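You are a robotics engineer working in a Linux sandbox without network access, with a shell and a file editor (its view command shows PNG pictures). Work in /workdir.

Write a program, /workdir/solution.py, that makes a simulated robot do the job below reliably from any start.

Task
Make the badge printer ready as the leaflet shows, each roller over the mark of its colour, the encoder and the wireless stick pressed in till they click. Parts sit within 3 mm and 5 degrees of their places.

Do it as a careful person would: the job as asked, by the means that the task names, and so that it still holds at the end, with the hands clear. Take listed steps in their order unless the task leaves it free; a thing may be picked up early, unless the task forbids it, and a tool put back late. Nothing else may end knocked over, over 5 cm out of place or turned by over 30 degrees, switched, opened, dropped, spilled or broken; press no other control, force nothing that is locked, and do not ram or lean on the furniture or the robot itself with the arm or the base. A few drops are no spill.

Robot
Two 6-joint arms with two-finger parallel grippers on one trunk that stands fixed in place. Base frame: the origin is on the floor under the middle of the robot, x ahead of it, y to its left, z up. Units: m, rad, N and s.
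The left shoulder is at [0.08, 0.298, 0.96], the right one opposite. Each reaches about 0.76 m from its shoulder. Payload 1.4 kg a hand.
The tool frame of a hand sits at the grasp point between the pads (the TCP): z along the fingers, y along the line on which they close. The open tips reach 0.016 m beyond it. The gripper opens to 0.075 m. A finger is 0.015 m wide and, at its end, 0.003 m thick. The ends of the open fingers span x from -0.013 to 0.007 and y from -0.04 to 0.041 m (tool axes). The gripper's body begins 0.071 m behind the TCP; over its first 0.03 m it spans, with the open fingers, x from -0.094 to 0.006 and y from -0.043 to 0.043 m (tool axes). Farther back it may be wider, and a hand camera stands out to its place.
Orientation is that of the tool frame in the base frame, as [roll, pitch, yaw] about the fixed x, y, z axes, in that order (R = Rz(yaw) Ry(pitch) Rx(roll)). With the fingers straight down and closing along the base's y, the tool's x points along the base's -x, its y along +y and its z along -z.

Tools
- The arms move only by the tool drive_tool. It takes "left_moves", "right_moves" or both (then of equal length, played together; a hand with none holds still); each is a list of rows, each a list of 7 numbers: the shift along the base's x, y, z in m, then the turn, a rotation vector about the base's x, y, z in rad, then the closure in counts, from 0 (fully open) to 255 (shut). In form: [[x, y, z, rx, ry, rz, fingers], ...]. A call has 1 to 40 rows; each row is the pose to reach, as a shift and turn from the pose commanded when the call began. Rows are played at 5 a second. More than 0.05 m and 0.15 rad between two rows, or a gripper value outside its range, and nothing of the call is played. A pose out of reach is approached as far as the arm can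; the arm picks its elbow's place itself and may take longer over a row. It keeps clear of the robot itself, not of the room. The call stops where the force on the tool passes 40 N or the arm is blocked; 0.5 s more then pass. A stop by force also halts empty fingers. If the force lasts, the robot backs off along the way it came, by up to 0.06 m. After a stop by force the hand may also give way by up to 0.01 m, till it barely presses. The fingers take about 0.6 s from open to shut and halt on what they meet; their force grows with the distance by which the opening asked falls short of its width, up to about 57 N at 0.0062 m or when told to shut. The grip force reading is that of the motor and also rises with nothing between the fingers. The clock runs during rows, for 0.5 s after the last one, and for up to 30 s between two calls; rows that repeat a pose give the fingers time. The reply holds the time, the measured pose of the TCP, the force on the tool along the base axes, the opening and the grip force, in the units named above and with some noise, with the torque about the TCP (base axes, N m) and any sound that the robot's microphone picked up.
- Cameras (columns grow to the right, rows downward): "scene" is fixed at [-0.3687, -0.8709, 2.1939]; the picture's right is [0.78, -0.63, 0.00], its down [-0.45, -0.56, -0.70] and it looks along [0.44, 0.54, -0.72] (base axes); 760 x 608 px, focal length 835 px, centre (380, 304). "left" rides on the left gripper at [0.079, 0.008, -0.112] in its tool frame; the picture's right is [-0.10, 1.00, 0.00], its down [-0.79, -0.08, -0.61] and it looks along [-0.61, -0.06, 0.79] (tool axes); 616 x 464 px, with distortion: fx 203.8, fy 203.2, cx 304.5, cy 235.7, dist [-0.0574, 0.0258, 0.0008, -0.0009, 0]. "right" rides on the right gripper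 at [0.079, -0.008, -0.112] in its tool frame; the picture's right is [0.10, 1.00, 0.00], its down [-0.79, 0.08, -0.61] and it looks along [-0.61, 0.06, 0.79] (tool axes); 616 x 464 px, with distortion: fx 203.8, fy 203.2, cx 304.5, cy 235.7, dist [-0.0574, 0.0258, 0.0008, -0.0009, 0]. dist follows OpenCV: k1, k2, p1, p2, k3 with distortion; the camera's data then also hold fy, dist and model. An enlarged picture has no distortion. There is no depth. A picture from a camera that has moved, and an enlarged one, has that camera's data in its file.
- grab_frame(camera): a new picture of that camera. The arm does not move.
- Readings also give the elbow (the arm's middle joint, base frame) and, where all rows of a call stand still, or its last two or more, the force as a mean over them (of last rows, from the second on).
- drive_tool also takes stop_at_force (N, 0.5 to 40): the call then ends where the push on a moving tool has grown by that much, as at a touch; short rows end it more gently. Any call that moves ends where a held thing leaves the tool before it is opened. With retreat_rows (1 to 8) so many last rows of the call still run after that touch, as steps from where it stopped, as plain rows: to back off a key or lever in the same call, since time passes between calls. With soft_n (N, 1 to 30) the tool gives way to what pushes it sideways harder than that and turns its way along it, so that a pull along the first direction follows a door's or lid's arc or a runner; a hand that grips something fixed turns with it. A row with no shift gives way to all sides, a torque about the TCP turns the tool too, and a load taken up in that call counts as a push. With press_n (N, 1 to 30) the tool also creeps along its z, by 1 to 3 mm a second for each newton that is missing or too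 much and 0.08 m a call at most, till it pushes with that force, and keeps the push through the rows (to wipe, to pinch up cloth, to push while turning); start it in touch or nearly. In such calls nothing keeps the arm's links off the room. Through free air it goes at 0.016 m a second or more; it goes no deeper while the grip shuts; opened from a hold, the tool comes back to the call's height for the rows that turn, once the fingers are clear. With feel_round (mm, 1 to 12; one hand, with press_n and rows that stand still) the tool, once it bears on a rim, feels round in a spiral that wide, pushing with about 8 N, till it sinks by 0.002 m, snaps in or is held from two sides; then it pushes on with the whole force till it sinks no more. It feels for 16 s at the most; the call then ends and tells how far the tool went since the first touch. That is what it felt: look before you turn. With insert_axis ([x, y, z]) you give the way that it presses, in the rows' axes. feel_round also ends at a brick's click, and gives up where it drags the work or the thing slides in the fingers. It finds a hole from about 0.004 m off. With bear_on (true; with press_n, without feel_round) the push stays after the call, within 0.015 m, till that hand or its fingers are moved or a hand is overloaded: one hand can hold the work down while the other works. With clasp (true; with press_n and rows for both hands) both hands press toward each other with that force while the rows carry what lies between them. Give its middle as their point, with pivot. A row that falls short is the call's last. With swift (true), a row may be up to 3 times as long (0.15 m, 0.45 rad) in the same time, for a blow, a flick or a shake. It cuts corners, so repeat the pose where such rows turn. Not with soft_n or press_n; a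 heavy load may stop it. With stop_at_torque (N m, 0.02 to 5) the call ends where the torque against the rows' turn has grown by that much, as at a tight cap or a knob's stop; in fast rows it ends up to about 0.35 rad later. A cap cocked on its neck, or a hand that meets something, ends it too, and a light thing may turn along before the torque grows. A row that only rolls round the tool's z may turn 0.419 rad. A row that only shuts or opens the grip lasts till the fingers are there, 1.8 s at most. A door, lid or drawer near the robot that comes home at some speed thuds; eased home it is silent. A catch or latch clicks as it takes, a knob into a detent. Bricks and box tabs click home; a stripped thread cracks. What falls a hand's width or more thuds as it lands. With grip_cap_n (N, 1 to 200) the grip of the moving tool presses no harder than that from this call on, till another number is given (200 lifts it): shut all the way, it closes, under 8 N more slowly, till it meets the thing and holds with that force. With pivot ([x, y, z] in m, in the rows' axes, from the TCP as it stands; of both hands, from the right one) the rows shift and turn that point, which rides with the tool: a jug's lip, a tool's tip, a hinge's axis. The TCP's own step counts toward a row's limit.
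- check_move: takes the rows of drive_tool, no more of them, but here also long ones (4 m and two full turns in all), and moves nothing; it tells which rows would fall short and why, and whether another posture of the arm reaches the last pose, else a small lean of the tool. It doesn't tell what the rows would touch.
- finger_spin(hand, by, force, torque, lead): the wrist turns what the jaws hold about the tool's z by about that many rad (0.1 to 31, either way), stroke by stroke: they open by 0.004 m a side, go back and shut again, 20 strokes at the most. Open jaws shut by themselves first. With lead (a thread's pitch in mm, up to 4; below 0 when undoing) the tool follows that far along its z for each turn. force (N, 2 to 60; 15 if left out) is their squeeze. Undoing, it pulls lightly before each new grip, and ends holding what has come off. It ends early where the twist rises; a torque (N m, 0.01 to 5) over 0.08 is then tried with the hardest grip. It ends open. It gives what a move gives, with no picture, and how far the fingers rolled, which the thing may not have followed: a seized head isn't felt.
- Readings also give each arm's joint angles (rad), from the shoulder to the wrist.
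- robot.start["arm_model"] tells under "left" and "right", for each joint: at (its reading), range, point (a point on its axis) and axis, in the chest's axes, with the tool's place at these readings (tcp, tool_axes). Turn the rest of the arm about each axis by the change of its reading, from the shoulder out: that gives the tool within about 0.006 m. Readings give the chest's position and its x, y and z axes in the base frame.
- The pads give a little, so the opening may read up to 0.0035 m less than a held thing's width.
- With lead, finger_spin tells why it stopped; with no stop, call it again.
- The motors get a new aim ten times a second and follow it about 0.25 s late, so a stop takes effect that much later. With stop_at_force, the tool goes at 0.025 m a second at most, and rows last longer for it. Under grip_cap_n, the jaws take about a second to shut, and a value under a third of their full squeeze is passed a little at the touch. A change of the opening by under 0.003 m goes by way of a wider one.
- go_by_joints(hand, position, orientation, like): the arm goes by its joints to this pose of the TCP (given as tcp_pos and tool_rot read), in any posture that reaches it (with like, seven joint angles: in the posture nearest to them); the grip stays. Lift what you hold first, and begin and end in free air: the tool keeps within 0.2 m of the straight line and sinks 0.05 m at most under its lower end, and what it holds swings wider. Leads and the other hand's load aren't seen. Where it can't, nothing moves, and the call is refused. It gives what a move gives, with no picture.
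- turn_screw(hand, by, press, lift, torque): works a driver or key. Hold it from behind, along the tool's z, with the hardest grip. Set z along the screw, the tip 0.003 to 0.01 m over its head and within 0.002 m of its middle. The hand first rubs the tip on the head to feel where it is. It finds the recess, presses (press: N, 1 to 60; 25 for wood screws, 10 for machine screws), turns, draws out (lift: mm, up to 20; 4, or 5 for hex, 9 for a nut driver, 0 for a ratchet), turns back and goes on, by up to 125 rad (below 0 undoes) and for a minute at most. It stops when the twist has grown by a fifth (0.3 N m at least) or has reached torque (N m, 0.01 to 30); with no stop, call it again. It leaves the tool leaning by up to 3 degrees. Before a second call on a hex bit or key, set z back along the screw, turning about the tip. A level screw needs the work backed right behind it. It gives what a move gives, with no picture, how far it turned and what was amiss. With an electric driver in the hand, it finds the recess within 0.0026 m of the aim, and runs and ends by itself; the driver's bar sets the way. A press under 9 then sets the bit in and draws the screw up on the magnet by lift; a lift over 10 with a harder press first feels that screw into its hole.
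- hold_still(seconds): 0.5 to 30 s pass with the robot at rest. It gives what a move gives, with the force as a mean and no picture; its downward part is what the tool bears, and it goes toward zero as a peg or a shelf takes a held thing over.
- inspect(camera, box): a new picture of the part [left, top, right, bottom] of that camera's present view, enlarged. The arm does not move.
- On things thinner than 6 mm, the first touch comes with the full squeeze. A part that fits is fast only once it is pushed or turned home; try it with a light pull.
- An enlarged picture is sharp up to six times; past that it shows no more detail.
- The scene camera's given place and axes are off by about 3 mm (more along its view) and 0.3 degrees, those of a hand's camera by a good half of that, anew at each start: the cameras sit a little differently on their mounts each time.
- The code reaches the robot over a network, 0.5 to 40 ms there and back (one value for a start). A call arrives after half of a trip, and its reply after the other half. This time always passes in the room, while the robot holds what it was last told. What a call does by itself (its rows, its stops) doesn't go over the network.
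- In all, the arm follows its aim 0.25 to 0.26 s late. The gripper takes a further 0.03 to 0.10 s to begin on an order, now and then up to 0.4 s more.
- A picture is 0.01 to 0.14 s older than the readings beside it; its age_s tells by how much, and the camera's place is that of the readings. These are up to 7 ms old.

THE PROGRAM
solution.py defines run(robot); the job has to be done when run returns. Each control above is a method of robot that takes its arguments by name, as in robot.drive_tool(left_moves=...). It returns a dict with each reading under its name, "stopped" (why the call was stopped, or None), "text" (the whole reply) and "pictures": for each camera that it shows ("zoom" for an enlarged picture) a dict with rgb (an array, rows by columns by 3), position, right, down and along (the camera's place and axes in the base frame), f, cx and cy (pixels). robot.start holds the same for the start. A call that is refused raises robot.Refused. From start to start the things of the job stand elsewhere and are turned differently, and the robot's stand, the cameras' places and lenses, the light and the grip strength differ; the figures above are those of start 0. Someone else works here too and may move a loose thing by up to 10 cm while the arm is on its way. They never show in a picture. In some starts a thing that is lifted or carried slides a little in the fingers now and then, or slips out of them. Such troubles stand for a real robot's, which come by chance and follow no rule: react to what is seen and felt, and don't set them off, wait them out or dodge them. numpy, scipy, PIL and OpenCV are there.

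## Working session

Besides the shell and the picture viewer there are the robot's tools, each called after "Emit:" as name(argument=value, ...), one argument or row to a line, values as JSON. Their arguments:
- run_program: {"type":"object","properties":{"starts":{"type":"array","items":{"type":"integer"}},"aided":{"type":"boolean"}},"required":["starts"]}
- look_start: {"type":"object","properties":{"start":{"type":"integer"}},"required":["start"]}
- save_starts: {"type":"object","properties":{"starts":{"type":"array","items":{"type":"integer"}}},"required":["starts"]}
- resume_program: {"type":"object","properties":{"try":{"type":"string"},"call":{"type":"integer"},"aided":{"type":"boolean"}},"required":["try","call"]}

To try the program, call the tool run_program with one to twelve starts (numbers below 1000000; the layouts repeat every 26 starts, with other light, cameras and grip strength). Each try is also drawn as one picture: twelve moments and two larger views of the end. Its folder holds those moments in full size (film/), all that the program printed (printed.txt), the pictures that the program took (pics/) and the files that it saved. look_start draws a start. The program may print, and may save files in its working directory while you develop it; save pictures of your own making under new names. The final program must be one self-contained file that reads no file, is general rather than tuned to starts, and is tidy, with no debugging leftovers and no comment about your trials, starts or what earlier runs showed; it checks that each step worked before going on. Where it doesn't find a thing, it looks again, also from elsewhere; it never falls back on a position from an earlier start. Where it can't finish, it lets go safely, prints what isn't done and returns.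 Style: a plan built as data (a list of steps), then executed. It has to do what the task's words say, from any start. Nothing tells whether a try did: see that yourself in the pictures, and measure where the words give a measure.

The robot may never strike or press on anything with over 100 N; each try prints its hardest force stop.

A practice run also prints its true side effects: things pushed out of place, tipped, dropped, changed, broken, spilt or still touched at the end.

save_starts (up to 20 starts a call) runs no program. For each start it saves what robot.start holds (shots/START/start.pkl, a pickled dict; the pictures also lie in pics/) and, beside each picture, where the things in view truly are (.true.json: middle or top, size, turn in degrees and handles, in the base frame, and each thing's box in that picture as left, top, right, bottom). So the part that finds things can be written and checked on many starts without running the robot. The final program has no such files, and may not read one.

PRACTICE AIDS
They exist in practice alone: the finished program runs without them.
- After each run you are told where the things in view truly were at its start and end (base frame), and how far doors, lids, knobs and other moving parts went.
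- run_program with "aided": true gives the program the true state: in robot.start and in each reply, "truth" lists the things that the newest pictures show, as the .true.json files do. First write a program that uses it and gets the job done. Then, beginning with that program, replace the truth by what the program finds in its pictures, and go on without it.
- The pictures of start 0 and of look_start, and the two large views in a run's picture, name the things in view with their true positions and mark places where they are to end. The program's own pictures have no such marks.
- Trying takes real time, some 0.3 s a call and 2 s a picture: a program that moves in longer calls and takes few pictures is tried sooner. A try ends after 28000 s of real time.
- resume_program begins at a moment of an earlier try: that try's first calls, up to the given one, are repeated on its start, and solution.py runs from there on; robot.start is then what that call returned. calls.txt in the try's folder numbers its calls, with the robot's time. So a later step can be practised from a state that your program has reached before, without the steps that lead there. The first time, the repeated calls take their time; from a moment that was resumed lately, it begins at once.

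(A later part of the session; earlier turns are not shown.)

```bash
cd /workdir/dev; cat src/f_plan.py src/f_shove.py
```

```text
# ---------------------------------------------------------------- choosing grasps

HALF_TURN = spin(2, np.pi)
DETOUR, AWKWARD, HANDY, SNUG = 2.5, 4.0, 0.38, 0.25
PICK_SPARES, PLACE_SPARES = (0.018, 0.012, 0.008), (0.009, 0.005, 0.003)
HAND_CORNERS = np.array([(-96, 43, -62), (-96, -43, -62), (100, 20, -112), (100, -20, -112), (0, 0, 16)]) * MM


def awkwardness(arm, tools, lift):
    """The cost of the arm's postures at some poses of the tool, and of lifting it from there."""
    steep, camera_low = -tools[..., 2, 2], -tools[..., 2, 0]
    fair = (steep > -0.1) & (np.min(tools[..., 2, :3] @ HAND_CORNERS.T, -1) + tools[..., 2, 3] > TABLE)
    cost = np.where(fair, 1.5 * (1 - steep) + np.clip(camera_low - 0.5, 0, None), np.inf)
    cost[fair] += np.maximum(*(strain(arm.joints_for(frame(UP * height) @ tools[fair])) for height in (0, lift)))
    return cost


def jaws(tools, skin):
    """Where the fingers of some tools would meet the skin of a part, along their y."""
    local = carry_each(inv(tools).astype(np.float32), skin) / MM
    x, y, z = np.moveaxis(local, -1, 0)
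    between = (z < FINGER[-1, 0] - 1) & (x < FINGER[-1, 2]) & (x > np.interp(z, FINGER[:, 0], FINGER[:, 1])) & (np.abs(y) < 38)
    return np.array([np.where(between, side * y, -99).max(1) for side in (1, -1)]) * MM


class Grasps:
    """Ways to grip a part, and their costs. Of each there is the tool's pose in the part's axes and the width
    between the pads, first as they meet it and then once it has turned flat against them."""

    def __init__(self, rows):
        self.met, self.met_widths, self.held, self.held_widths, self.costs = (np.array(column) for column in zip(*rows))

    @classmethod
    def of(cls, part, arms=()):
        """The grasps that meet a part's faces squarely, and slewed or banked ones that suit some arms where it is.

        Those cost more that are like a hold with which the part did not go in."""
        most = 90 if part.fell_at is None else 180
        tilts = spin(1, np.arange(-most, most + 1, 5) * DEG) @ np.diag([-1.0, 1, -1, 1]) @ frame(-PAD)
        rows = []
        for point, axis, width, cost, skews in part.holds:
            towards = spin(1, (axis == 2) * np.sign(point[0]) * np.pi / 2)
            squares = frame(point) @ towards @ spin(2, np.array([0, np.pi]) + (axis != 1) * np.pi / 2)[:, None]
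            held = (squares @ tilts).reshape(-1, 4, 4)
            rows += [(tool, width, tool, width, cost) for tool in held]
            if arms and skews:
                slews, banks = np.transpose(skews)[..., None, None]
                met = (squares @ spin(2, slews * DEG) @ spin(0, banks * DEG) @ tilts).reshape(-1, 4, 4)
                costs = np.repeat(cost + 0.8 + np.abs(slews) / 20 + np.abs(banks) / 8, len(held))
                totals = costs + np.min([awkwardness(arm, part.pose @ met, LIFT) for arm in arms], 0)
                chosen = np.argsort(totals)[:min(np.isfinite(totals).sum(), 600)]
                rows += [(met[k] @ frame((0, (a - b) / 2, 0)), max(round(a + b, 3), width) + 0.001, held[k % len(held)], width, costs[k])
                         for k, a, b in zip(chosen, *jaws(met[chosen], part.shape.skin(point, 0.05)))
                         if 0.8 * width < a + b < FULL_GAP - 0.007]
        grasps = cls(rows)
        for bad in part.bad_holds:
            grasps.costs += DETOUR * np.exp(-norm(np.abs(grasps.held[:, :3, 2]) - np.abs(bad[2, :3]), axis=1) / 0.5)
        return grasps


class Station:
    """A pose at which an arm takes or leaves a part, and what each grasp costs there; at a seat, how far the part falls."""

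    def __init__(self, arm, part, grasps, pose, obstacles, taking, cost=0.0, drop=None):
        self.arm, self.part, self.grasps, self.pose, self.obstacles, self.drop = arm, part, grasps, pose, obstacles, drop
        if taking:
            self.tools, self.widths, self.spares, self.own = pose @ grasps.met, grasps.met_widths, PICK_SPARES, [(part.shape, pose)]
        else:
            self.tools, self.widths, self.spares, self.own = pose @ grasps.held, grasps.held_widths, PLACE_SPARES, []
        self.costs = cost + awkwardness(arm, self.tools, LIFT if drop is None else part.guide + 0.012 - drop)
        self.gaps, self.under = np.zeros(len(self.costs)), np.zeros(len(self.costs), bool)

    def roofed(self, chosen, gap):
        """Whether the part lies over a fingertip in some grasps, so that the hand cannot come and go from above."""
        eye = self.pose[:3, 3] + 3 * UP
        rays = carry_each(self.tools[chosen], PAD + np.outer((0.5, -0.5), (0, gap, 0))).reshape(-1, 3) - eye
        return np.any((cast([(self.part.shape, self.pose)], eye, unit(rays))[0] < norm(rays, axis=1)).reshape(-1, 2), 1)

    def examine(self, chosen, least=SNUG):
        """Adds the cost of crowding to some grasps, and settles how wide their fingers open."""
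        chosen = chosen[(self.gaps[chosen] == 0) & np.isfinite(self.costs[chosen])]
        for width in set(self.widths[chosen]):
            some = chosen[self.widths[chosen] == width]
            gaps, joints = np.minimum(width + np.array(self.spares), FULL_GAP), self.arm.joints_for(self.tools[some])
            shares = np.minimum([self.arm.room(joints, gap, self.obstacles + self.own) for gap in gaps],
                                self.arm.room(joints, width, self.obstacles))
            tried = np.where(shares > least, 4 * (1 - shares) ** 2, np.inf) + 0.15 * np.arange(len(gaps))[:, None]
            self.under[some] = self.roofed(some, gaps[0] + 0.003)
            self.costs[some] += tried.min(0) + np.where(self.under[some], 1.0 if self.drop else np.inf, 0)
            self.gaps[some] = gaps[tried.argmin(0)]


class Move:
    """One carrying of a part between two stations, with the grasp that suits both best."""

    def __init__(self, source, target, bound=np.inf):
        self.source, self.target, self.arm, grasps = source, target, source.arm, source.grasps
        while True:
            costs = grasps.costs + source.costs + target.costs
            order = np.argsort(costs)[:20]
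            best, self.cost = order[0], costs[order[0]]
            if self.cost >= bound:
                self.cost = np.inf
                break
            if source.gaps[best] and target.gaps[best]:
                break
            order = order[costs[order] < bound]
            source.examine(order)
            target.examine(order[np.isfinite(source.costs[order])])
        self.met, self.held, self.gap = grasps.met[best], grasps.held[best], source.gaps[best]
        self.met_width, self.held_width = grasps.met_widths[best], grasps.held_widths[best]


def best_move(sources, targets, bound=np.inf):
    best = None
    for source in sources:
        for target in targets:
            if target.arm is source.arm:
                move = Move(source, target, bound)
                if move.cost < bound:
                    best, bound = move, move.cost
    return best


def move_to(sources, spot, bound=np.inf):
    return best_move(sources, [Station(s.arm, s.part, s.grasps, spot, s.obstacles, False) for s in sources], bound)


def seat_stations(arms, part, grasps, obstacles):
    """The part at its seat, either way round, or a little above to be let fall into it."""
    return [Station(arm, part, grasps, shifted(part.seat() @ lean @ flip, UP * drop), obstacles, False, 0.3 * rank + leaning, drop)
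            for rank, drop in enumerate(part.drops) for leaning, lean in enumerate(part.leans)
            for arm in arms for flip in (np.eye(4), HALF_TURN)]


def freedom(part, poses, things, ground, caution=1.0):
    """For poses on the table, all in one stance, the share of its wanted room that a part has; none far from the other things."""
    low, high = part.shape.low, part.shape.high
    outline = np.array(list(product(*(np.linspace(a, b, int((b - a) / 0.02) + 2) for a, b in zip(low, high)))))
    heights = carry(poses[0], outline)[:, 2]
    outlines = carry_each(poses, outline[heights < heights.min() + MM]) + UP * 1.002
    blocks = [(thing.bulk, shifted(thing.pose, UP)) for thing in things if thing is not part]
    edge = cv2.convexHull(ground.astype(np.float32))[:, 0]
    inward = unit((np.roll(edge, -1, 0) - edge) @ [[0, 1], [-1, 0]])
    among = np.all(outlines.mean(1)[:, :2] @ inward.T - np.sum(edge * inward, 1) > 0.6 * caution * norm(high[:2]), 1)
    return np.where(among, room(outlines, 0.0, 0.018 * caution, blocks), -np.inf)


def free_spots(part, things, ground, stances=None):
    """Poses among some points known to be on the table where a part can be set down."""
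    places = list(product(*(np.arange(low, high, 0.025) for low, high in zip(ground.min(0), ground.max(0)))))
    found = []
    for stance in stances or part.stances:
        height = TABLE - part.bottom(stance)
        poses = np.array([frame((x, y, height)) for x, y in places])[:, None] @ spin(2, np.arange(16) * np.pi / 8) @ stance
        poses = poses.reshape(-1, 4, 4)
        found.append(poses[freedom(part, poses, things, ground) >= 1])
    return np.concatenate(found)


def plan_move(part, arms, things, ground, far_ahead=True):
    """The best move toward the seat: straight there, or to a spot on the table for a new grasp."""
    others = [thing for thing in things if thing is not part]
    obstacles = [(thing.shape, thing.pose) for thing in others]
    best, bound = None, np.inf
    square, spots = Grasps.of(part), free_spots(part, others, ground)
    for askew in (False, True):
        grasps = Grasps.of(part, arms) if askew else square
        sources = [Station(arm, part, grasps, part.pose, obstacles, True) for arm in arms]
        best = best_move(sources, seat_stations(arms, part, grasps, obstacles), bound) or best
        bound = best.cost if best else np.inf
        if bound > DETOUR + 0.5:
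            seats = seat_stations(arms, part, square, obstacles)
            best = detour(part, sources, seats, obstacles, spots, bound) or best
        bound = best.cost if best else np.inf
        if bound < AWKWARD:
            break
    if best is None and far_ahead:
        moved = copy(part)
        for moved.pose in handy_spots(part, sources, spots):
            move = move_to(sources, moved.pose)
            if move and plan_move(moved, arms, others, ground, False):
                return move
    return best


def distances(poses, arms):
    """How far out some poses are from the nearest shoulder."""
    return np.min([norm(poses[:, :2, 3] - arm.shoulder[:2, 3], axis=1) for arm in arms], 0)


def handy_spots(part, sources, spots):
    """A few spots within easy reach to which a part may be taken, in each of its stances by turns."""
    costs = hope(sources, spots) + 10 * np.abs(distances(spots, [source.arm for source in sources]) - HANDY)
    spots = spots[np.argsort(costs)[:np.isfinite(costs).sum()]]
    kinds = [spots[spots[:, 2, :3] @ stance[2, :3] > 0.9][::25] for stance in part.stances]
    return [kind[k] for k in range(12) for kind in kinds if k < len(kind)][:12]


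def hope(stations, spots):
    """For each of some spots, the least cost that a move between it and one of the stations may have."""
    least, grasps = np.full(len(spots), np.inf), stations[0].grasps
    for arm in dict.fromkeys(station.arm for station in stations):
        own = [station for station in stations if station.arm is arm]
        for station in own:
            station.examine(np.argsort(grasps.costs + station.costs)[:1500])
        costs = grasps.costs + np.min([np.where(station.gaps, station.costs, np.inf) for station in own], 0)
        order = np.argsort(costs)[:np.isfinite(costs).sum()]
        firsts = np.unique(np.round(grasps.held[order, :3, :3], 2) + 0.0, axis=0, return_index=True)[1]
        for k in order[np.sort(firsts)[:70]]:
            least = np.minimum(least, costs[k] + awkwardness(arm, spots @ grasps.held[k], LIFT))
    return least


def detour(part, sources, seats, obstacles, spots, bound):
    """The best move to one of some spots from which the part can go on to its seat; its cost is that of both."""
    extra = DETOUR + 0.5 * norm(spots[:, :3, 3] - part.pose[:3, 3], axis=1)
    hopes, best = extra + hope(seats, spots), None
    spots, extra, hopes = (column[hopes < bound] for column in (spots, extra, hopes))
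    hopes += hope(sources, spots)
    for count, n in enumerate(np.argsort(hopes)[:400]):
        if hopes[n] >= bound - count / 200:
            break
        onward = best_move([Station(source.arm, part, seats[0].grasps, spots[n], obstacles, True)
                            for source in sources], seats, bound - extra[n])
        there = onward and move_to(sources, spots[n], bound - extra[n] - onward.cost)
        if there:
            best = there
            best.cost = bound = extra[n] + there.cost + onward.cost
    return best


def roomy_spot(arm, things, ground):
    """A pose like that of the part in a hand, at a handy place with much room around it."""
    part = arm.held
    spots = free_spots(part, things, ground)
    rooms = np.min([thing.block.gap(carry(inv(thing.pose), spots[:, :3, 3])) for thing in things if thing is not part], 0)
    costs = np.abs(distances(spots, [arm]) - HANDY) - 4 * np.minimum(rooms, 0.07 + part.shape.radius)
    return frame(spots[costs.argmin(), :3, 3], part.pose[:3, :3]) if len(spots) else part.pose


def plan_release(arm, things, ground, wanted, to_seat):
    """Where an arm can best leave a part as it holds it: at the seat if asked to, or else on the table near a pose.

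    A part that has swung in the fingers may be set down on its edge, with the hand as it was when it took it."""
    part = arm.held
    present, first = (Grasps([(inv(hold), arm.gap) * 2 + (0.0,)]) for hold in (arm.hold, arm.first_hold))
    obstacles = [(thing.shape, thing.pose) for thing in things if thing is not part]

    def best(stations):
        for station in stations:
            station.examine(np.zeros(1, int), 0.0)
        return min((station for station in stations if np.isfinite(station.costs[0])), key=lambda s: s.costs[0], default=None)

    def on_table(grasps, stances=None):
        spots = free_spots(part, things, ground, stances)
        costs = 10 * norm(spots[:, :2, 3] - wanted[:2, 3], axis=1) + 3 * norm(spots[:, :3, :3] - wanted[:3, :3], axis=(1, 2))
        order = np.argsort(costs + awkwardness(arm, spots @ grasps.held[0], LIFT))[:200]
        return best([Station(arm, part, grasps, spots[n], obstacles, False, costs[n]) for n in order])

    seat = best(seat_stations([arm], part, present, obstacles)) if to_seat else None
    return seat or on_table(present) or on_table(first) or on_table(present, [part.stance()])


# ---------------------------------------------------------------- shoving what no grasp reaches

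STAND_OFF, INSET, FRICTION, DRAG = 0.008, 0.0065, 0.35, 4.0
EASY, HARD, FAR, SAFE_BEND = 3.5, 12.0, 0.67, 25 * DEG
# Up to the first lean the pads touch a part's top; beyond it the smooth backs of the fingers do, which often skid.
DRAG_LEANS = np.radians([44.5, 71])
FINGER_EDGES = np.array([(np.interp(z, FINGER[:, 0], FINGER[:, k]), side * np.interp(z, FINGER[:, 0], FINGER[:, 4]), z)
                         for z in range(-30, 17, 2) for k in (1, 2) for side in (1, -1)]) * MM
LEANINGS = np.array([hand_rotation(*np.radians(angles))
                     for angles in product(range(-45, 46, 15), range(0, 71, 2), (-113, -95, -65, -30, 0, 30, 65, 95, 113))])


def can_take(part, pose, grasps, arms, obstacles, bound, bend=SAFE_BEND):
    """Whether a part can be taken at a pose for less than some cost, and with the elbow bent by some angle."""
    for arm in arms:
        station = Station(arm, part, grasps, pose, obstacles, True)
        costs = np.where(arm.joints_for(station.tools)[:, 2] > bend, grasps.costs + station.costs, np.inf)
        order = np.argsort(costs)[:np.sum(costs < bound)]
        for chosen in np.split(order, (20, 200)):
            station.examine(chosen)
            if np.any(grasps.costs[chosen] + station.costs[chosen] < bound):
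                return True
    return False


def footprint(part):
    """The half widths of a part as it lies."""
    return carry(part.stance(), part.shape.corners).max(0) * (1, 1, 0)


class Shove:
    """A straight stroke of the shut fingers, whose tips press on a part's top or reach down its side.

    It is given in level axes and kept in the part's own."""

    def __init__(self, part, point, way, depth=0.0, risk=0.0):
        stance, start = part.stance(), -unit(way) * STAND_OFF if depth else UP * 0.003
        poses, lever = [np.eye(4)], point * (1, 1, 0)
        hindrance = norm(footprint(part)) * (1 if depth else 1 + 0.12 * DRAG / part.weight)
        for _ in range(6):
            step = way @ poses[-1][:3, :3] / 6
            twist = np.cross(lever, step) / (lever @ lever + hindrance ** 2)
            poses.append(poses[-1] @ nudge(np.r_[step - np.cross(twist, lever), twist]))
        self.point, self.way, self.start = carry(inv(stance), point), way @ stance[:3, :3], start @ stance[:3, :3]
        self.poses, self.depth, self.risk = inv(stance) @ poses @ stance, depth, risk

    @classmethod
    def of(cls, part):
        """Drags that do not tip a part, and pushes where its sides are high enough."""
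        def height(point):
            return max(1 - cast([(part.shape, part.stance())], point + UP, -UP[None])[0][0], 0)

        half, axes, found = footprint(part), np.eye(3), []
        points = [axes[half.argmax()] * share * half.max() for share in (0.4, -0.4)]
        points += [(half - INSET) * (x, y, 0) for x, y in product((0, 1, -1), repeat=2)]
        for point, way in product(points, spin(2, np.arange(12) * np.pi / 6)[:, :3, 0]):
            bearing = point * DRAG / (DRAG + part.weight) + 1.6 * FRICTION * height(point) * way
            if height(point) and np.all(np.abs(bearing)[:2] < half[:2]):
                risk = np.sum((0.006 / (half - np.abs(point))[:2]) ** 3)
                found += [cls(part, point + UP * height(point), length * way, 0.0, risk) for length in (0.03, 0.07)]
        for axis, side, share in product((0, 1), (1, -1), (0, 0.7, -0.7)):
            point = axes[axis] * side * half[axis] + axes[1 - axis] * share * half[1 - axis]
            top = height(point * 0.98)
            if top > 0.015:
                found.append(cls(part, point + UP * 0.008, -side * axes[axis] * min(1.5 * half.max(), 0.04), top - 0.008))
        return found

    def best_tool(self, part, pose, arms, obstacles, lean):
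        """The cost, the arm and the pose of its tool, in the part's axes, that suit the stroke best."""
        at, before, way = carry(pose, self.point), pose[:3, :3] @ self.start, pose[:3, :3] @ self.way
        leanings, options = LEANINGS if self.depth else LEANINGS[-LEANINGS[:, 2, 2] > np.cos(lean)], []
        for arm in arms:
            outward = at - arm.shoulder[:3, 3]
            tools = np.tile(np.eye(4), (len(leanings), 1, 1))
            tools[:, :3, :3] = turn(UP * np.arctan2(outward[1], outward[0])) @ leanings
            points = carry_each(tools, FINGER_EDGES)
            lowest = points[..., 2].min(1)
            heights = points[..., 2] - lowest[:, None]
            lead = np.where(heights < self.depth, points @ unit(way), -1) if self.depth else -heights
            touching = lead > lead.max(1)[:, None] - MM
            tools[:, :3, 3] = at - np.c_[np.sum(points * touching[..., None], 1)[:, :2] / touching.sum(1)[:, None], lowest]
            costs = np.maximum(*(awkwardness(arm, frame(shift) @ tools, LIFT) for shift in (before, way)))
            level = heights[:, FINGER_EDGES[:, 2] < -0.009].min(1) < 0.006
            costs[tools[:, :3, 2] @ unit(way) < -0.3 if self.depth else level] = np.inf
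            shares = np.ones(len(tools))
            for shift, own in ((before, [(part.shape, pose)]), (way, []), (way / 2, []), (0 * way, [])):
                fair = np.isfinite(costs) & (shares > 0.1)
                if fair.any():
                    joints = arm.joints_for(frame(shift) @ tools[fair])
                    shares[fair] = np.minimum(shares[fair], arm.room(joints, 0, obstacles + own))
            costs = np.where(shares > 0.1, costs + np.maximum(shares, 0.1) ** -2 - 1, np.inf)
            options.append((costs.min(), arm, inv(pose) @ tools[costs.argmin()]))
        return min(options, key=lambda option: option[0])


def plan_shove(part, arms, things, ground, later, lean):
    """The first of the fewest and surest shoves that leave a part easy to take among the obstacles of a later time."""
    def strokes(poses, goals):
        turns = np.arcsin(np.minimum(np.abs((poses[:, :3, :3] @ stance[0, :3]) @ (goals[:, :3, :3] @ stance[1, :3]).T), 1))
        return np.hypot(norm(poses[:, None, :3, 3] - goals[:, :3, 3], axis=-1) / 0.04, turns / 0.25).min(1)

    def easy(pose):
        return can_take(part, pose, grasps, arms, later, EASY)

    if np.abs(part.pose[2, :3]).max() < 0.99 or part.bottom(part.pose) > TABLE + 0.004:
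        return None
    stance, grasps, shoves = part.stance(), Grasps.of(part), Shove.of(part)
    spots = free_spots(part, things, ground, [stance])
    spots = spots[spots[:, :3, :3] @ stance[0, :3] @ part.pose[:3, :3] @ stance[0, :3] > -0.01]
    goals = np.array(list(islice(filter(easy, spots[np.argsort(strokes(spots, part.pose[None]))[:800]]), 25)))
    if not len(goals) or not shoves:
        return None
    obstacles = [(thing.shape, thing.pose) for thing in things if thing is not part]
    paths, queue, steps, seen = np.array([shove.poses for shove in shoves]), [], [], set()

    def enqueue(rank, *step):
        heappush(queue, (rank, len(steps)))
        steps.append(step)

    def branch(pose, cost, first):
        ends = pose @ paths[:, -1]
        shares = freedom(part, (pose @ paths).reshape(-1, 4, 4), things, ground, 0.4).reshape(len(paths), -1)
        free = shares[:, 2:].min(1) >= max(shares[0, 0] - 0.1, -0.5)
        beyond = np.clip(distances(ends, arms) - FAR, 0, None) / 0.03
        for k, rest in zip(np.flatnonzero(free), strokes(ends[free], goals)):
            spent = cost + 1 + beyond[k] + shoves[k].risk + (0 if shoves[k].depth else 0.5 * part.skids)
            enqueue(spent + 2 * rest, spent, pose, shoves[k], first, False)

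    branch(part.pose, 0, None)
    for _ in range(4000):
        if not queue:
            break
        rank, number = heappop(queue)
        cost, pose, shove, first, tried = steps[number]
        end = pose @ shove.poses[-1]
        cell = tuple(np.round(np.r_[end[:2, 3] / 0.015, heading(end @ inv(stance)) / 0.12]))
        if cell in seen:
            continue
        if not tried:
            effort, arm, tool = shove.best_tool(part, pose, arms, obstacles, lean)
            if np.isfinite(effort):
                enqueue(rank + effort / 4, cost + effort / 4, pose, shove, first or (shove, arm, tool), True)
        elif easy(end):
            return first
        else:
            seen.add(cell)
            branch(end, cost, first)
    return None
```

```bash
cd /workdir/dev; cat src/g_find.py
```

```text
# ---------------------------------------------------------------- finding things

CELL = 1.5 * MM
# Circles just inside, on and just outside the encoder's ring, for some places that its middle may have.
RINGS = np.array([[(x, y, 20) + radius * spin(2, np.arange(24) * np.pi / 12)[:, :3, 0] for radius in (3.4, 5.4, 7.4)]
                  for x, y in product(np.linspace(-3, 3, 13), repeat=2)]) * MM


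def rectangles(view, height, half, paints, covered, near=None, count=3):
    """The likeliest poses of a level rectangle of some paints at some height, outside some shapes and perhaps near a place."""
    colours = cv2.GaussianBlur(view.soft, (0, 0), 0.9)
    tints = tint(colours) - view.grey
    like = np.max([likeness(tints, PAINT_NAMES.index(paint), 0.55) for paint in paints], 0).astype(np.float32)
    for shape, pose in covered:
        pixels, depth = view.project(carry(pose, shape.corners))
        if np.sum(depth > 0.03) > 2:
            cv2.fillConvexPoly(like, cv2.convexHull(pixels[depth > 0.03].astype(np.int32)), 0)
    like[[0, -1]] = like[:, [0, -1]] = 0
    layers = np.dstack([np.log(colours + 6), like])
    eye, along = view.pose[:3, 3], view.rays(view.size[None] / 2)[0]
    middle, cells = (eye + along * (eye[2] - height) / max(-along[2], 0.6), 440) if near is None else (near, 190)
    lens = np.array([[view.f, 0, view.centre[0]], [0, view.f, view.centre[1]], [0, 0, 1]])
    grid = np.array([[CELL, 0, -CELL * cells / 2], [0, CELL, -CELL * cells / 2], [0, 0, 0], [0, 0, 1]])
    sides = np.round(np.array(half) / CELL).astype(int)
    slack, found = 3 + 2 * (sides.max() > 22), []
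    for yaw in np.linspace(0, np.pi / 2, 9 + sides.max() // 5, endpoint=False):
        plane = flat(*middle[:2], height, yaw) @ grid
        top = cv2.warpPerspective(layers, lens @ (inv(view.pose) @ plane)[:3], (cells, cells),
                                  flags=cv2.INTER_LINEAR | cv2.WARP_INVERSE_MAP, borderMode=cv2.BORDER_REPLICATE)
        across, down = (cv2.transform(cv2.Sobel(top, -1, *order) ** 2, np.array([[1.0, 1, 1, 0]])) for order in ((1, 0), (0, 1)))
        upright = cv2.dilate(across / (across + 8 * down + 0.12), np.ones((1, slack)))
        level = cv2.dilate(down / (down + 8 * across + 0.12), np.ones((slack, 1)))
        for quarter, (a, b) in enumerate((sides, sides[::-1])):
            walls, floors = cv2.blur(upright, (1, 2 * b - 1)) + 0.1, cv2.blur(level, (2 * a - 1, 1)) + 0.1
            score = np.roll(walls, a, 1) * np.roll(walls, -a, 1) * np.roll(floors, b, 0) * np.roll(floors, -b, 0)
            score = np.sqrt(score) * cv2.blur(top[..., 3], (2 * a - 1, 2 * b - 1)) ** 2
            for _ in range(count):
                _, best, _, (u, v) = cv2.minMaxLoc(score)
                cv2.circle(score, (u, v), int(min(a, b)), 0, -1)
                found.append((best, flat(*(plane @ (u, v, 1))[:3], yaw + quarter * np.pi / 2)))
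    chosen = []
    for score, pose in sorted(found, key=lambda option: -option[0]):
        steps = [offset(other, pose) for _, other in chosen]
        if score > 0.08 and all(norm(step[:2]) > min(half) or abs(np.sin(step[5])) > 0.5 for step in steps):
            chosen.append((score, pose))
            if len(chosen) == count:
                break
    return chosen


def guesses(view, shape, faces, floor, covered, near):
    """Poses at which a shape may rest at some height in a view, each with its promise from 0 to 1."""
    lopsided = any(norm(centre[:2]) > MM for centre, *_ in faces)
    for centre, half, paints, stance in faces:
        bottom = carry(stance, shape.corners)[:, 2].min()
        for score, pose in rectangles(view, floor - bottom + centre[2], half, paints, covered, near):
            for flip in (np.eye(4), HALF_TURN)[:1 + lopsided]:
                yield min(score / 0.55, 1) ** 0.4, pose @ flip @ frame(-centre) @ stance


def ring_sign(view, pose, others):
    """How much a view speaks for or against the ring being on top of the encoder at a pose; nil where that is hidden."""
    points = carry(pose, RINGS)
    rays = points[len(points) // 2, 1] - view.pose[:3, 3]
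    bare = cast(others, view.pose[:3, 3], unit(rays))[0] > norm(rays, axis=1)
    if unit(rays).mean(0) @ pose[:3, 2] > -0.3 or np.mean(bare & view.holds(view.project(rays + view.pose[:3, 3])[0], 3)) < 0.75:
        return 0
    inner, ring, outer = view.sample(view.project(points)[0]).sum(-1).swapaxes(0, 1)
    return 3 if np.median(1 - ring / (np.minimum(inner, outer) + 1), 1).max() > 0.08 else -1


def limits(across, along, height, tilt, yaw):
    return np.array([across * MM, along * MM, height * MM, tilt * DEG, tilt * DEG, yaw * DEG])


def level_doubt(mm, degrees, pose=np.eye(4)):
    """The doubt about something that stands on the table, in the axes of its pose."""
    axes = adjoint(frame(rotation=pose[:3, :3]))
    return axes.T @ np.diag(limits(mm, mm, 0.3, 0.1, degrees) ** 2) @ axes


def clash(thing, pose, other):
    """Whether a thing at some pose would be where another is."""
    relative = inv(other.pose) @ pose
    return any(first.bulk.gap(carry(step, second.core)).min() < -0.004
               for first, second, step in ((other, thing, relative), (thing, other, inv(relative))))


DOUBTFUL, FAIR, SURE = 0.33, 0.45, 0.55
SURPRISE, VAGUE = spread(3.5, 0.6), 12 * MM
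# What a part may rest on near where it fell: the height, the doubt that this adds, and the odds.
FLOORS = [(TABLE, 0, 1.0), (TABLE + 0.01, spread(8, 12), 0.8), (TABLE + (DECK + 5) * MM, spread(8, 12), 0.8)]
# The things that are easiest to tell come first, and are then kept out of the search for the others.
SEARCH_ORDER = ["roller rest", "ribbon cassette", "hood", "stick stand", "card weight", "encoder", "feed roller",
                "cleaning roller", "wireless stick", "hopper lid", "hopper", "card stack", "catcher"]
# Rounds of looking: for the left and the right hand x, y, z, then the angles of hand_rotation in degrees.
# The first two cover the table, the third shows what lies behind the printer.
LOOKOUTS = [
    [(0.49, 0.42, 1.05, 0, 35), (0.49, -0.14, 1.05, 0, 35)],
    [(0.36, 0.42, 1.02, 0, 14), (0.36, -0.14, 1.02, 0, 14)],
    [(0.6, 0.32, 0.99, 0, 28, 90), (0.59, -0.18, 0.99, 0, 30, -90)],
    [(0.52, 0.22, 1.0, -10, 26), (0.48, -0.36, 1.0, -10, 26)],
    [(0.47, 0.56, 1.0, 15, 26), (0.47, -0.02, 1.0, 15, 26)],
    [(0.36, 0.26, 0.98, 0, 14), (0.34, -0.34, 0.98, 0, 14)],
    [(0.33, 0.56, 0.98, 15, 14), (0.33, 0.0, 0.98, 15, 14)],
]
WHOLE, HALVES = [108, 10, 508, 310], ([50, 30, 350, 255], [266, 30, 566, 255])


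class Bench:
    """The arms, the things on the table, and all that has to do with seeing them."""

    def __init__(self, robot):
        self.belief = Belief()
        self.arms = [Arm(robot, name, self.belief) for name in SIDES]
        self.printer, self.leaflet = make_printer(), make_leaflet()
        self.parts = {part.name: part for part in make_parts(self.printer)}
        self.holders = make_holders(self.parts)
        self.stock = [self.printer, self.leaflet, *self.holders, *self.parts.values()]
        self.fitted, self.ground = self.printer.load, np.zeros((0, 2))

    def things(self, but=None):
        return [thing for thing in self.stock if thing.pose is not None and thing is not but]

    def scene(self, *but):
        return [(thing.shape, thing.pose) for thing in self.things() if thing not in but]

    def scene_for(self, part):
        """The other things as they will stand when it is a part's turn."""
        poses = {thing: thing.pose for thing in self.things()}
        for earlier in takewhile(lambda other: other is not part, self.parts.values()):
            poses[earlier] = poses[earlier.base] @ earlier.place
        return [(thing.shape, pose) for thing, pose in poses.items() if thing is not part]

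    def blocks(self, but=None):
        return [(thing.shape if thing is self.leaflet else thing.block, thing.pose) for thing in self.things(but)]

    def holder_of(self, part):
        return next((holder for holder in self.holders if part in holder.load), None)

    def loose(self):
        """The things that stand on the table by themselves, in the order of the search."""
        return sorted((thing for thing in self.stock[2:] if thing not in self.fitted and not self.holder_of(thing)),
                      key=lambda thing: SEARCH_ORDER.index(thing.name))

    def put(self, thing, pose, doubt, carrier=None):
        thing.pose = pose
        self.belief.renew(thing, doubt)
        if carrier:
            self.belief.tie(thing, carrier)

    def forget(self, thing):
        for each in (thing, *thing.load):
            each.pose, each.merit = None, 0.0

    def observe(self, arm, view, thing, widely=True):
        """Takes in what a picture from an arm's present pose tells about a thing; gives the merit of that."""
        view.pose = arm.tool @ arm.mount
        shape, others = thing.loaded()[0], self.scene(thing, *thing.load) + arm.body()
        doubt = self.belief.doubt(arm, thing.pose, thing)
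        vague = np.diag(doubt)[:3].max() > VAGUE ** 2
        fit = (align_widely if vague else align)([view], shape, thing.pose, doubt, others)
        if vague and fit.merit < FAIR:
            return 0.0
        if widely and 0 < fit.quality < 0.55:
            to_thing = adjoint(inv(thing.pose) @ arm.tool)
            wider = align([view], shape, thing.pose, doubt + to_thing @ SURPRISE @ to_thing.T, others)
            if wider.quality > max(fit.quality + 0.1, 0.35) and wider.count > 6:
                self.belief.fade(arm, 1.0, np.pad(SURPRISE, (0, 6)))
                fit = wider
        if fit.quality < 0.3 or fit.count < 6:
            return 0.0
        self.belief.learn(arm, thing, fit)
        return fit.merit

    def in_sight(self, arm, thing):
        """Whether the other things and the hand leave half of a thing open to an arm's camera."""
        eye = (arm.tool @ arm.mount)[:3, 3]
        rays = carry(thing.pose, thing.core) - eye
        return np.mean(cast(self.scene(thing, *thing.load) + arm.body(), eye, unit(rays))[0] > norm(rays, axis=1)) > 0.5

    def sightings(self, arm, view, thing):
        """The places in a view where a thing may be, each as merit, guess, its doubt, fit, and the things in the way."""
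        view.pose = arm.tool @ arm.mount
        shape, faces = thing.loaded()
        sure = [(other.shape, other.pose) for other in self.things(thing)
                if (self.holder_of(other) or other).merit >= SURE and other not in thing.load]
        areas = [(*FLOORS[0], sure, None)] + [(*floor, [], thing.fell_at) for floor in FLOORS if thing.fell_at is not None]
        for floor, looseness, odds, covered, near in areas:
            for promise, guess in guesses(view, shape, faces, floor, covered + arm.body()[:1], near):
                ray, rough = unit(carry(inv(guess), view.pose[:3, 3])), np.zeros((6, 6))
                rough[:3, :3] = (np.eye(3) - np.outer(ray, ray)) / (4 * MM) ** 2
                rough[3:, 3:] = np.outer(guess[2, :3], guess[2, :3]) / (4 * DEG) ** 2
                unseen = level_doubt(40, 30, guess) + looseness
                fit = align([view], shape, guess, inv(inv(self.belief.doubt(arm, guess) + unseen) + rough), sure + arm.body())
                rivals = [other for other in [self.printer] + (self.loose() if floor == TABLE else [])
                          if other is not thing and other.pose is not None and clash(thing, fit.pose, other)]
                yield odds * promise * fit.merit, guess, unseen, fit, rivals

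    def search(self, views, thing, least):
        """Takes the best sighting of a thing, if that is better than the last and than any other at its place."""
        options = [(*sighting, arm, view) for arm, view in views for sighting in self.sightings(arm, view, thing)]
        for merit, guess, unseen, fit, rivals, arm, view in sorted(options, key=lambda option: -option[0]):
            if merit > max([least, thing.merit] + [other.merit + (other is self.printer) for other in rivals]):
                for other in rivals:
                    self.forget(other)
                self.put(thing, guess, unseen)
                self.belief.learn(arm, thing, fit)
                for part, place in thing.load.items():
                    self.put(part, thing.pose @ place, level_doubt(1, 1), thing)
                thing.merit = max([merit] + [self.observe(*other, thing) for other in views if other[1] is not view])
                return

    def search_leaflet(self, views):
        """Tries the leaflet at places behind the printer."""
        for arm, view in views:
            view.pose = arm.tool @ arm.mount
        others = self.scene(self.leaflet) + [piece for arm in self.arms for piece in arm.body()]
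        fit = max((align([view for _, view in views], self.leaflet.shape, self.printer.pose @ flat(x, y, 0, yaw * DEG),
                         level_doubt(20, 4) + spread(1, 0.3), others)
                   for x, y, yaw in product((0.19, 0.24, 0.29), (-0.1, -0.05, 0, 0.05, 0.1), (-7, 7))),
                  key=lambda fit: fit.quality * fit.count)
        merit = fit.quality * fit.count / (fit.count + 15)
        if merit > self.leaflet.merit:
            self.put(self.leaflet, fit.pose, level_doubt(1, 0.1), self.printer)
            self.leaflet.merit = merit

    def study(self, views):
        """Looks in pictures from the arms' present poses for what is known, and then for all that is not sure."""
        for thing in [self.printer] + self.loose():
            if thing.pose is not None:
                thing.merit = max(thing.merit, *[self.observe(arm, view, thing) for arm, view in views])
        if self.printer.merit < SURE:
            self.search(views, self.printer, FAIR)
        if self.printer.pose is None:
            return
        self.printer.merit = 1.0
        if self.leaflet.merit < FAIR:
            self.search_leaflet(views)
        for least in (SURE, DOUBTFUL):
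            for thing in self.loose():
                if thing.merit < SURE:
                    self.search(views, thing, least)

    def look_round(self, lookouts):
        goals = {arm: frame(row[:3], hand_rotation(*np.radians(row[3:]))) for arm, row in zip(self.arms, lookouts)}
        for arm in sorted(self.arms, key=lambda arm: arm.side * (arm.tool[1, 3] - goals[arm][1, 3])):
            if arm.grey is None:
                arm.go_to(goals[arm])
                arm.grey = arm.picture(WHOLE).grey
                arm.find_fingers()
                arm.set_fingers(0)
            else:
                arm.opening = 0
                arm.travel(goals[arm], self.blocks())
        self.study([(arm, arm.picture(half)) for arm in self.arms for half in HALVES])

    def survey(self):
        """Looks from one place after another until all that is needed has been found."""
        for thing in self.loose():
            thing.merit = min(thing.merit, FAIR)
        for count, lookouts in enumerate(LOOKOUTS + LOOKOUTS[:2]):
            self.look_round(lookouts)
            needed = [self.printer] + [thing for thing in self.loose() if thing.load or thing not in self.holders]
            if count and all(thing.merit >= FAIR for thing in needed):
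                break
        missing = [thing.name for thing in needed if thing.pose is None]
        if missing:
            raise Stuck("not found: " + ", ".join(missing))
        self.ground = np.concatenate([self.ground] + [carry(thing.pose, thing.block.corners)[:, :2] for thing in self.things()])
```

```bash
cd /workdir/dev; cat src/h_job.py
```

```text
# ---------------------------------------------------------------- doing the job

def grip_doubt(along, across, pitch, other):
    """The doubt about a part between the pads, in the tool's axes."""
    return np.diag(np.r_[np.array([along, across, along]) * MM, np.array([other, pitch, other]) * DEG] ** 2)


JUST_GRIPPED, FIRM, SLID = grip_doubt(1.5, 0.8, 2, 1.2), grip_doubt(0.3, 0.2, 0.5, 0.3), grip_doubt(4, 0.8, 7, 1.2)
ASKEW = grip_doubt(7, 1.5, 12, 5)
HOVER, NUDGE, ENTRIES, TURNS = 0.006, 5.0, 12, 20
SPOTS = np.array(list(product(np.linspace(-4, 4, 21) * MM, repeat=2)))
IN_PLACE = limits(2.8, 2.8, 2.5, 3.5, 3.5)


def caught(misses, catch):
    """The chance that guides catch a part that seems to miss them by some shifts."""
    return 1 / (1 + np.sum((misses / catch) ** 4, -1))


def overlap(part, tool):
    """How far a tool has to rise for its fingertips to be well above a part."""
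    return carry(part.pose, part.shape.corners)[:, 2].max() + 0.008 - carry(tool, fingers(0).corners)[:, 2].min()


def edge_on(hold):
    """Whether the pads meet a part's top and bottom, so that only the bare table is a plain enough ground to see it against."""
    return abs(hold[1, 2]) > 0.9


def half_turns(seat, pose):
    return HALF_TURN if np.trace((inv(seat) @ pose)[:2, :2]) < 0 else np.eye(4)


class Job(Bench):
    """Takes the parts to their seats, and makes up for what goes wrong on the way."""

    # -- looking

    def fit_held(self, arm, view, hold, doubt, method):
        to_part, view.pose = adjoint(inv(hold) @ frame(PAD)), arm.tool @ arm.mount
        return method([view], arm.held.shape, arm.tool @ hold, to_part @ doubt @ to_part.T, self.scene(arm.held) + arm.body())

    def find_hold(self, arm, holds):
        """Finds out how a part has come to lie in the fingers, where that may be far from each of some ways."""
        view = arm.picture_of(np.concatenate([carry(arm.tool @ hold, arm.held.block.corners) for hold in holds]), 30)
        fit = max((self.fit_held(arm, view, hold, ASKEW, align_widely) for hold in holds), key=lambda fit: fit.merit)
        if fit.merit > 0.27:
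            arm.hold = inv(arm.tool) @ fit.pose
            arm.correct(0)

    def observe_held(self, arm, view):
        """Measures how a part lies in the fingers; it counts as slid only if that fits clearly better."""
        fits = [self.fit_held(arm, view, arm.hold, doubt, align) for doubt in (arm.hold_doubt, SLID, ASKEW)]
        fit = fits[np.argmax([fit.quality - odds for fit, odds in zip(fits, (0, 0.08, 0.16))])]
        if fit.quality > 0.27:
            arm.hold, arm.hold_doubt = inv(arm.tool) @ fit.pose, FIRM
            arm.correct(0)
        return fit.quality > 0.27

    def look_at_held(self, arm):
        """Makes sure that a part is still in the hand; where it is too thin to be felt, by sight."""
        seen = self.observe_held(arm, arm.picture_of(carry(arm.held.pose, arm.held.block.corners), 25))
        if arm.gap < 0.5 * arm.grip or (not seen and arm.grip < 4 * MM):
            raise Lost("it slipped out of the fingers")

    def look_at(self, arm, part):
        """Measures where a part is, at first together with its holder; gives the merit of that."""
        thing = self.holder_of(part) or part
        size = np.sqrt(np.diag(self.belief.doubt(arm, thing.pose, thing))[:3].max())
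        view = arm.picture_of(np.r_[carry(part.pose, part.block.corners), carry(thing.pose, thing.block.corners)], 14 + 3000 * size)
        merit = self.observe(arm, view, thing)
        if merit and thing is not part:
            self.observe(arm, view, part, widely=False)
        if merit and part.handled and part.ring_signs is not None:
            self.look_at_ring(arm, view, part)
        return merit

    def look_at_ring(self, arm, view, part):
        """Tells by its ring whether a part has rolled over, which its outline hardly shows."""
        poses = part.pose @ frame(part.shape.middle) @ spin(0, np.arange(4) * np.pi / 2) @ frame(-part.shape.middle)
        view.pose = arm.tool @ arm.mount
        signs = [ring_sign(view, pose, self.scene(part) + arm.body()) for pose in poses]
        part.ring_signs = 0.7 * np.minimum(part.ring_signs, 0) + signs
        rolls = np.argmax(part.ring_signs + (0.3, 0.1, 0, 0.1))
        if rolls:
            pose = shifted(poses[rolls], UP * (part.bottom(part.pose) - part.bottom(poses[rolls])))
            self.put(part, pose, level_doubt(3, 3, pose))
            self.observe(arm, view, part)
            part.fall()
            part.ring_signs = np.roll(part.ring_signs, -rolls)
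            raise Trouble("it has rolled over")

    def look_for(self, arm, part, least):
        """Makes sure that a part is where it was, unless that is hidden; seen with too little merit, it is sought close by."""
        merit, thing, before = self.look_at(arm, part), self.holder_of(part) or part, part.pose
        if merit < least and self.in_sight(arm, thing):
            view = arm.picture(WHOLE)
            wider = self.observe(arm, view, thing)
            thing.merit = wider + 0.1
            if thing.fell_at is not None or thing.pose[2, 3] < TABLE + 0.02:
                self.search([(arm, view)], thing, FAIR)
            change = offset(before, part.pose @ half_turns(before, part.pose))
            if norm(change[:3]) > 0.015 or norm(change[3:]) > 0.15:
                raise Trouble("it has been moved")
            if not merit and wider < DOUBTFUL:
                raise Lost("it is not where it was")
            part.pose = before @ nudge(change)

    def look_after(self, arm, part, poses):
        """Finds a part near one of some poses on the table."""
        view = arm.picture_of(carry_each(poses, part.block.corners).reshape(-1, 3), 40)
        others = self.scene(part) + arm.body()
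        fit = max((align_widely([view], part.shape, pose, self.belief.doubt(arm, pose) + level_doubt(13, 12, pose), others)
                   for pose in poses), key=lambda fit: fit.merit)
        level = fit.pose @ inv(part.stance())
        pose = flat(*level[:2, 3], TABLE, heading(level)) @ part.stance()
        self.put(part, pose, level_doubt(5, 5, pose))
        if self.observe(arm, view, part) < DOUBTFUL:
            raise Lost("it is not where it was left")

    def look_at_seat(self, arm, part):
        around = part.block.corners + np.sign(part.block.corners - part.block.middle) * (0.03, 0.03, 0)
        view = arm.picture_of(np.r_[carry(part.seat(), around), carry(part.pose, part.block.corners)], 6)
        if arm.held and not edge_on(arm.hold):
            self.observe_held(arm, view)
        self.observe(arm, view, self.printer)
        if part.base is not self.printer:
            self.observe(arm, view, part.base, widely=False)
        return view

    def is_seated(self, arm, part):
        """Looks at a part that has been let go at its seat; where it is hidden or seems amiss, also from higher up."""
        flip, amiss = half_turns(part.seat(), part.pose), 0
        for rise in (0.04, 0.025, 0.025):
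            arm.glide(shifted(arm.tool, UP * rise))
            self.put(part, part.seat() @ flip, level_doubt(0.4, 0.4), part.base)
            view = self.look_at_seat(arm, part)
            doubt, others = self.belief.doubt(arm, part.pose, part), self.scene(part) + arm.body()
            near, far = (align([view], part.shape, part.pose, doubt + more, others) for more in (0, spread(5, 6)))
            beside = np.any(np.abs(offset(part.seat() @ flip, far.pose)) > IN_PLACE)
            if beside and far.merit > max(near.merit + 0.07, 0.25) and not part.click:
                amiss += 1
                if amiss == 2:
                    self.put(part, far.pose, spread(1, 1), part.base)
                    return False
            elif max(near.merit, far.merit) > 0.25:
                self.observe(arm, view, part, widely=False)
                return True
        return True

    # -- handling

    def hover(self, arm, part, tool, opening):
        """Goes to well above a pose of the tool in a part's axes, with the other arm out of the way."""
        for other in self.arms:
            if other is not arm:
                other.fold(self.blocks())
        arm.opening = opening
        arm.travel(shifted(part.pose @ tool, UP * (overlap(part, part.pose @ tool) + 0.035)), self.blocks())

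    def approach(self, arm, part, tool):
        """Comes down, by sight, to a pose of the tool in a part's axes."""
        clear, pads, fine = overlap(part, part.pose @ tool), frame(PAD), np.diag(1 / limits(2, 1.2, 1.5, 2, 2))
        self.look_for(arm, part, SURE)
        arm.glide(shifted(part.pose @ tool, UP * clear))
        self.look_for(arm, part, DOUBTFUL)
        arm.settle(shifted(part.pose @ tool, UP * clear) @ pads, pads, fine / 2)
        part.handled = True
        arm.glide(part.pose @ tool)
        arm.settle(part.pose @ tool @ pads, pads, fine)

    def shove(self, part, shove, arm, tool):
        self.hover(arm, part, frame(shove.start) @ tool, 0)
        self.observe(arm, arm.picture(WHOLE), self.printer)
        self.approach(arm, part, frame(shove.start) @ tool)
        start, way = part.pose, part.pose[:3, :3] @ shove.way
        load = 0.0 if shove.depth else DRAG
        part.shoves += 1
        with suppress(Trouble):
            if load:
                arm.drag(start @ tool, -0.5 * load * UP)
            arm.drag(shifted(start @ tool, way), FRICTION * (part.weight + load) * unit(way) - load * UP)
            arm.glide(shifted(arm.tool, start[:3, :3] @ shove.start))
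        arm.travel(shifted(arm.tool, UP * 0.06), self.blocks(part))
        self.look_after(arm, part, start @ shove.poses[::3])
        part.skids += not shove.depth and (part.pose - start)[:3, 3] @ way < 0.4 * way @ way

    def pick(self, part, move):
        arm = move.arm
        self.hover(arm, part, move.met, move.gap)
        self.approach(arm, part, move.met)
        arm.set_fingers(0)
        if not move.held_width - 0.005 < arm.gap < move.met_width + 0.003:
            part.misses += 1
            raise Lost("the fingers missed it")
        arm.held, arm.grip = part, arm.gap
        arm.hold = arm.first_hold = inv(move.held)
        arm.hold_doubt = JUST_GRIPPED
        for holder in self.holders:
            holder.load.pop(part, None)
        arm.glide(shifted(arm.tool, UP * LIFT))
        if move.met_width > move.held_width:
            self.find_hold(arm, [inv(move.held), inv(move.met)])

    def line_up(self, arm, part, gate):
        """Brings a part, by sight, to where a turn of the shoulder alone takes it down through a pose."""
        across = 0.4 * part.catch
        sizes = np.r_[across, across, 3 * MM, 1.7 * DEG, 1.7 * DEG, np.clip(across / norm(part.shape.high[:2]), 0.4 * DEG, 2 * DEG)]
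        for left in range(4, -1, -1):
            self.look_at_seat(arm, part)
            dip = arm.motions(arm.hold)[:, 1]
            shear = np.eye(6) - np.outer(dip / dip[2] * (1, 1, 0, 1, 1, 1), np.eye(6)[2])
            goal, measure = gate() @ nudge(dip / dip[2] * HOVER), shear / sizes[:, None]
            if not left or norm(measure @ offset(part.pose, goal)) < 1.3:
                return dip
            arm.settle(goal, arm.hold, measure, 3)

    def lower(self, arm, part, goal, beyond):
        """Lowers a part in short steps until it is down or goes no further; tells the height that is left."""
        urge, height = np.zeros(6), part.pose[2, 3] - goal[2, 3]
        while height > 0.0015:
            way, step = goal[:2, 3] - part.pose[:2, 3], min(height + beyond, 0.009)
            short = arm.follow(arm.line(arm.tool, shifted(arm.tool, np.r_[way, -step])), 0.004, urge=urge)
            before, height = height, part.pose[2, 3] - goal[2, 3]
            if before - height < 0.0012:
                break
            urge += 0.5 * short
        return height

    def press(self, arm, force):
        arm.follow(arm.line(arm.tool, shifted(arm.tool, -UP * 0.002)), 0.008, -UP * force)

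    def push_home(self, arm, part, goal, beyond):
        """Takes a part down to a pose, with a push where it catches or has to click; tells whether it got there."""
        if part.click:
            for force in (part.click, 1.4 * part.click):
                self.press(arm, force)
                if "snap" in arm.heard or part.pose[2, 3] - goal[2, 3] > part.guide - 0.002:
                    break
            return "snap" in arm.heard
        height = self.lower(arm, part, goal, beyond)
        while height > 0.0025:
            self.press(arm, NUDGE)
            before, height = height, self.lower(arm, part, goal, beyond)
            if before - height < 0.002:
                break
        self.look_at_seat(arm, part)
        return part.pose[2, 3] - goal[2, 3] < min(0.003, part.guide / 2)

    def insert(self, arm, part, station):
        """Tries to enter a part into its guides, each time where they are then likeliest to be."""
        attitude = frame(rotation=(inv(part.seat()) @ station.pose)[:3, :3])
        drop = station.drop * (not part.click)
        top = part.guide + abs(attitude[2, 0]) * part.shape.high[0]
        level, spot, odds = top, np.zeros(2), np.exp(-norm(SPOTS, axis=1) / 0.0007)

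        def goal(height):
            return part.seat() @ frame((*spot, height)) @ attitude

        arm.heard = ""
        arm.travel(goal(level + 0.025) @ inv(arm.hold), self.blocks(part))
        self.look_at_seat(arm, part)
        for _ in range(ENTRIES):
            arm.glide(goal(level + HOVER) @ inv(arm.hold))
            dip = self.line_up(arm, part, lambda: goal(level))
            depth = part.pose[2, 3] - goal(level - 0.004)[2, 3]
            arm.follow(np.array([arm.joints, arm.joints - np.eye(6)[1] * depth / dip[2]]), 0.004)
            tried = carry(inv(part.seat()), part.pose[:3, 3])[:2]
            if self.push_home(arm, part, goal(drop), 0.002 * (drop == 0)):
                return
            height = part.pose[2, 3] - part.seat()[2, 3]
            level = top if height > part.guide - 0.008 else height
            odds *= 1 - 0.6 * caught(SPOTS - tried, part.catch)
            spot = SPOTS[np.argmax(caught(SPOTS[:, None] - SPOTS, part.catch) @ odds)]
            arm.glide(shifted(arm.tool, UP * (level + HOVER + 0.004 - height)))
        part.bad_holds.append(arm.hold)
        raise Trouble("it does not go in")

    def release(self, arm, station):
        arm.held = None
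        arm.set_fingers(station.gaps[0])
        if station.under[0]:
            arm.glide(arm.tool @ frame((0, 0, -0.022)))

    def seat(self, arm, part, station):
        self.insert(arm, part, station)
        self.release(arm, station)
        if not self.is_seated(arm, part):
            raise Trouble("it does not sit right")
        self.fitted[part] = part.place

    def set_down(self, arm, part, station):
        def resting(height):
            pose = station.tools[0] @ arm.hold
            return shifted(pose, UP * (TABLE + height - part.bottom(pose)))

        arm.travel(resting(0.025) @ inv(arm.hold), self.blocks(part))
        self.observe(arm, arm.picture(WHOLE), self.printer)
        self.look_at_held(arm)
        arm.glide(resting(0.008) @ inv(arm.hold))
        self.lower(arm, part, resting(0), 0.003)
        self.release(arm, station)
        self.put(part, station.pose, level_doubt(4, 4, station.pose))
        arm.glide(shifted(arm.tool, UP * max(overlap(part, arm.tool) + 0.005, 0.04)))
        if not self.look_at(arm, part):
            raise Lost("it did not stay where it was put")

    def deliver(self, arm, wanted, to_seat):
        """Leaves a part at its seat, if asked to and the way it is held allows that, or else near a wanted pose."""
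        part = arm.held
        self.look_at_held(arm)
        station = plan_release(arm, self.things(), self.ground, wanted, to_seat)
        if station is None:
            raise Stuck("there is no place to put it")
        if to_seat and station.drop is None:
            part.bad_holds.append(arm.hold)
        (self.set_down if station.drop is None else self.seat)(arm, part, station)

    def put_aside(self, arm):
        self.deliver(arm, roomy_spot(arm, self.things(), self.ground), False)

    def expose(self, part):
        """Shoves a part that could not be taken when its turn comes, until that is easy; tells whether that is over."""
        later, bound = self.scene_for(part), min(EASY + 0.5 + part.shoves / 2, HARD) if part.shoves else HARD
        for lean, demands in zip(DRAG_LEANS, ((bound, SAFE_BEND), (HARD, 0))):
            if any(can_take(part, part.pose, Grasps.of(part, arms), self.arms, later, *demands) for arms in ((), self.arms)):
                return True
            choice = plan_shove(part, self.arms, self.things(), self.ground, later, lean)
            if choice:
                self.shove(part, *choice)
                return False
        return True

    def advance(self, part):
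        """Does the next thing that brings a part nearer to its seat; tells whether it is there."""
        if self.expose(part):
            move = plan_move(part, self.arms, self.things(), self.ground)
            if move is None:
                part.refusals += 1
                raise (Lost if part.refusals < 3 else Stuck)("no grasp reaches it")
            self.pick(part, move)
            self.deliver(move.arm, move.target.pose, move.target.drop is not None)
        return part in self.fitted

    def persist(self, part, action):
        """Repeats an action on a part until it is done, and puts things right in between."""
        for _ in range(TURNS):
            holding = [arm for arm in self.arms if arm.held]
            try:
                if holding:
                    self.put_aside(holding[0])
                elif part.pose is None:
                    self.survey()
                elif action(part):
                    return
            except Trouble as trouble:
                print(f"{part.name}: {trouble}")
                if isinstance(trouble, Lost):
                    self.lose(part)
        raise Stuck("too many attempts have failed")

    def lose(self, part):
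        """Frees the fingers and gives up the place of a part; at first its holder's too, which may have been moved."""
        for arm in self.arms:
            arm.held = None
            if arm.opening == 0 and arm.gap > 1 * MM:
                arm.set_fingers(min(arm.gap + 0.01, FULL_GAP))
        holder = self.holder_of(part)
        if holder and part.misses > 1:
            del holder.load[part]
        if part.handled and not self.holder_of(part):
            part.fall()
        self.forget(self.holder_of(part) or part)

    # -- the steps of the plan

    def gather(self):
        for part in self.parts.values():
            self.persist(part, self.expose)

    def fit(self, name):
        self.persist(self.parts[name], self.advance)

    def withdraw(self):
        """Lets go of what is still held, on the table, and takes both hands away."""
        for arm in self.arms:
            with suppress(Exception):
                if arm.held:
                    self.put_aside(arm)
            with suppress(Trouble):
                arm.fold(self.blocks())


PLAN = [
    ("find the printer and its parts", Job.survey),
    ("bring within reach what the finished printer would shut off", Job.gather),
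    ("lay the red feed roller over the red mark", Job.fit, "feed roller"),
    ("lay the blue cleaning roller over the blue mark", Job.fit, "cleaning roller"),
    ("press the encoder in till it clicks", Job.fit, "encoder"),
    ("put the ribbon cassette in", Job.fit, "ribbon cassette"),
    ("put the hood on", Job.fit, "hood"),
    ("stand the hopper in its place", Job.fit, "hopper"),
    ("put the blank cards into the hopper", Job.fit, "card stack"),
    ("lay the weight on the cards", Job.fit, "card weight"),
    ("put the lid on the hopper", Job.fit, "hopper lid"),
    ("stand the catcher in its place", Job.fit, "catcher"),
    ("press the wireless stick in till it clicks", Job.fit, "wireless stick"),
]


def run(robot):
    job = Job(robot)
    for done, (_, action, *arguments) in enumerate(PLAN):
        try:
            action(job, *arguments)
        except Exception as reason:
            print(f"Stopped: {reason}. Not done: " + "; ".join(words for words, *_ in PLAN[done:]))
            break
    else:
        print("The printer is ready.")
    job.withdraw()
```

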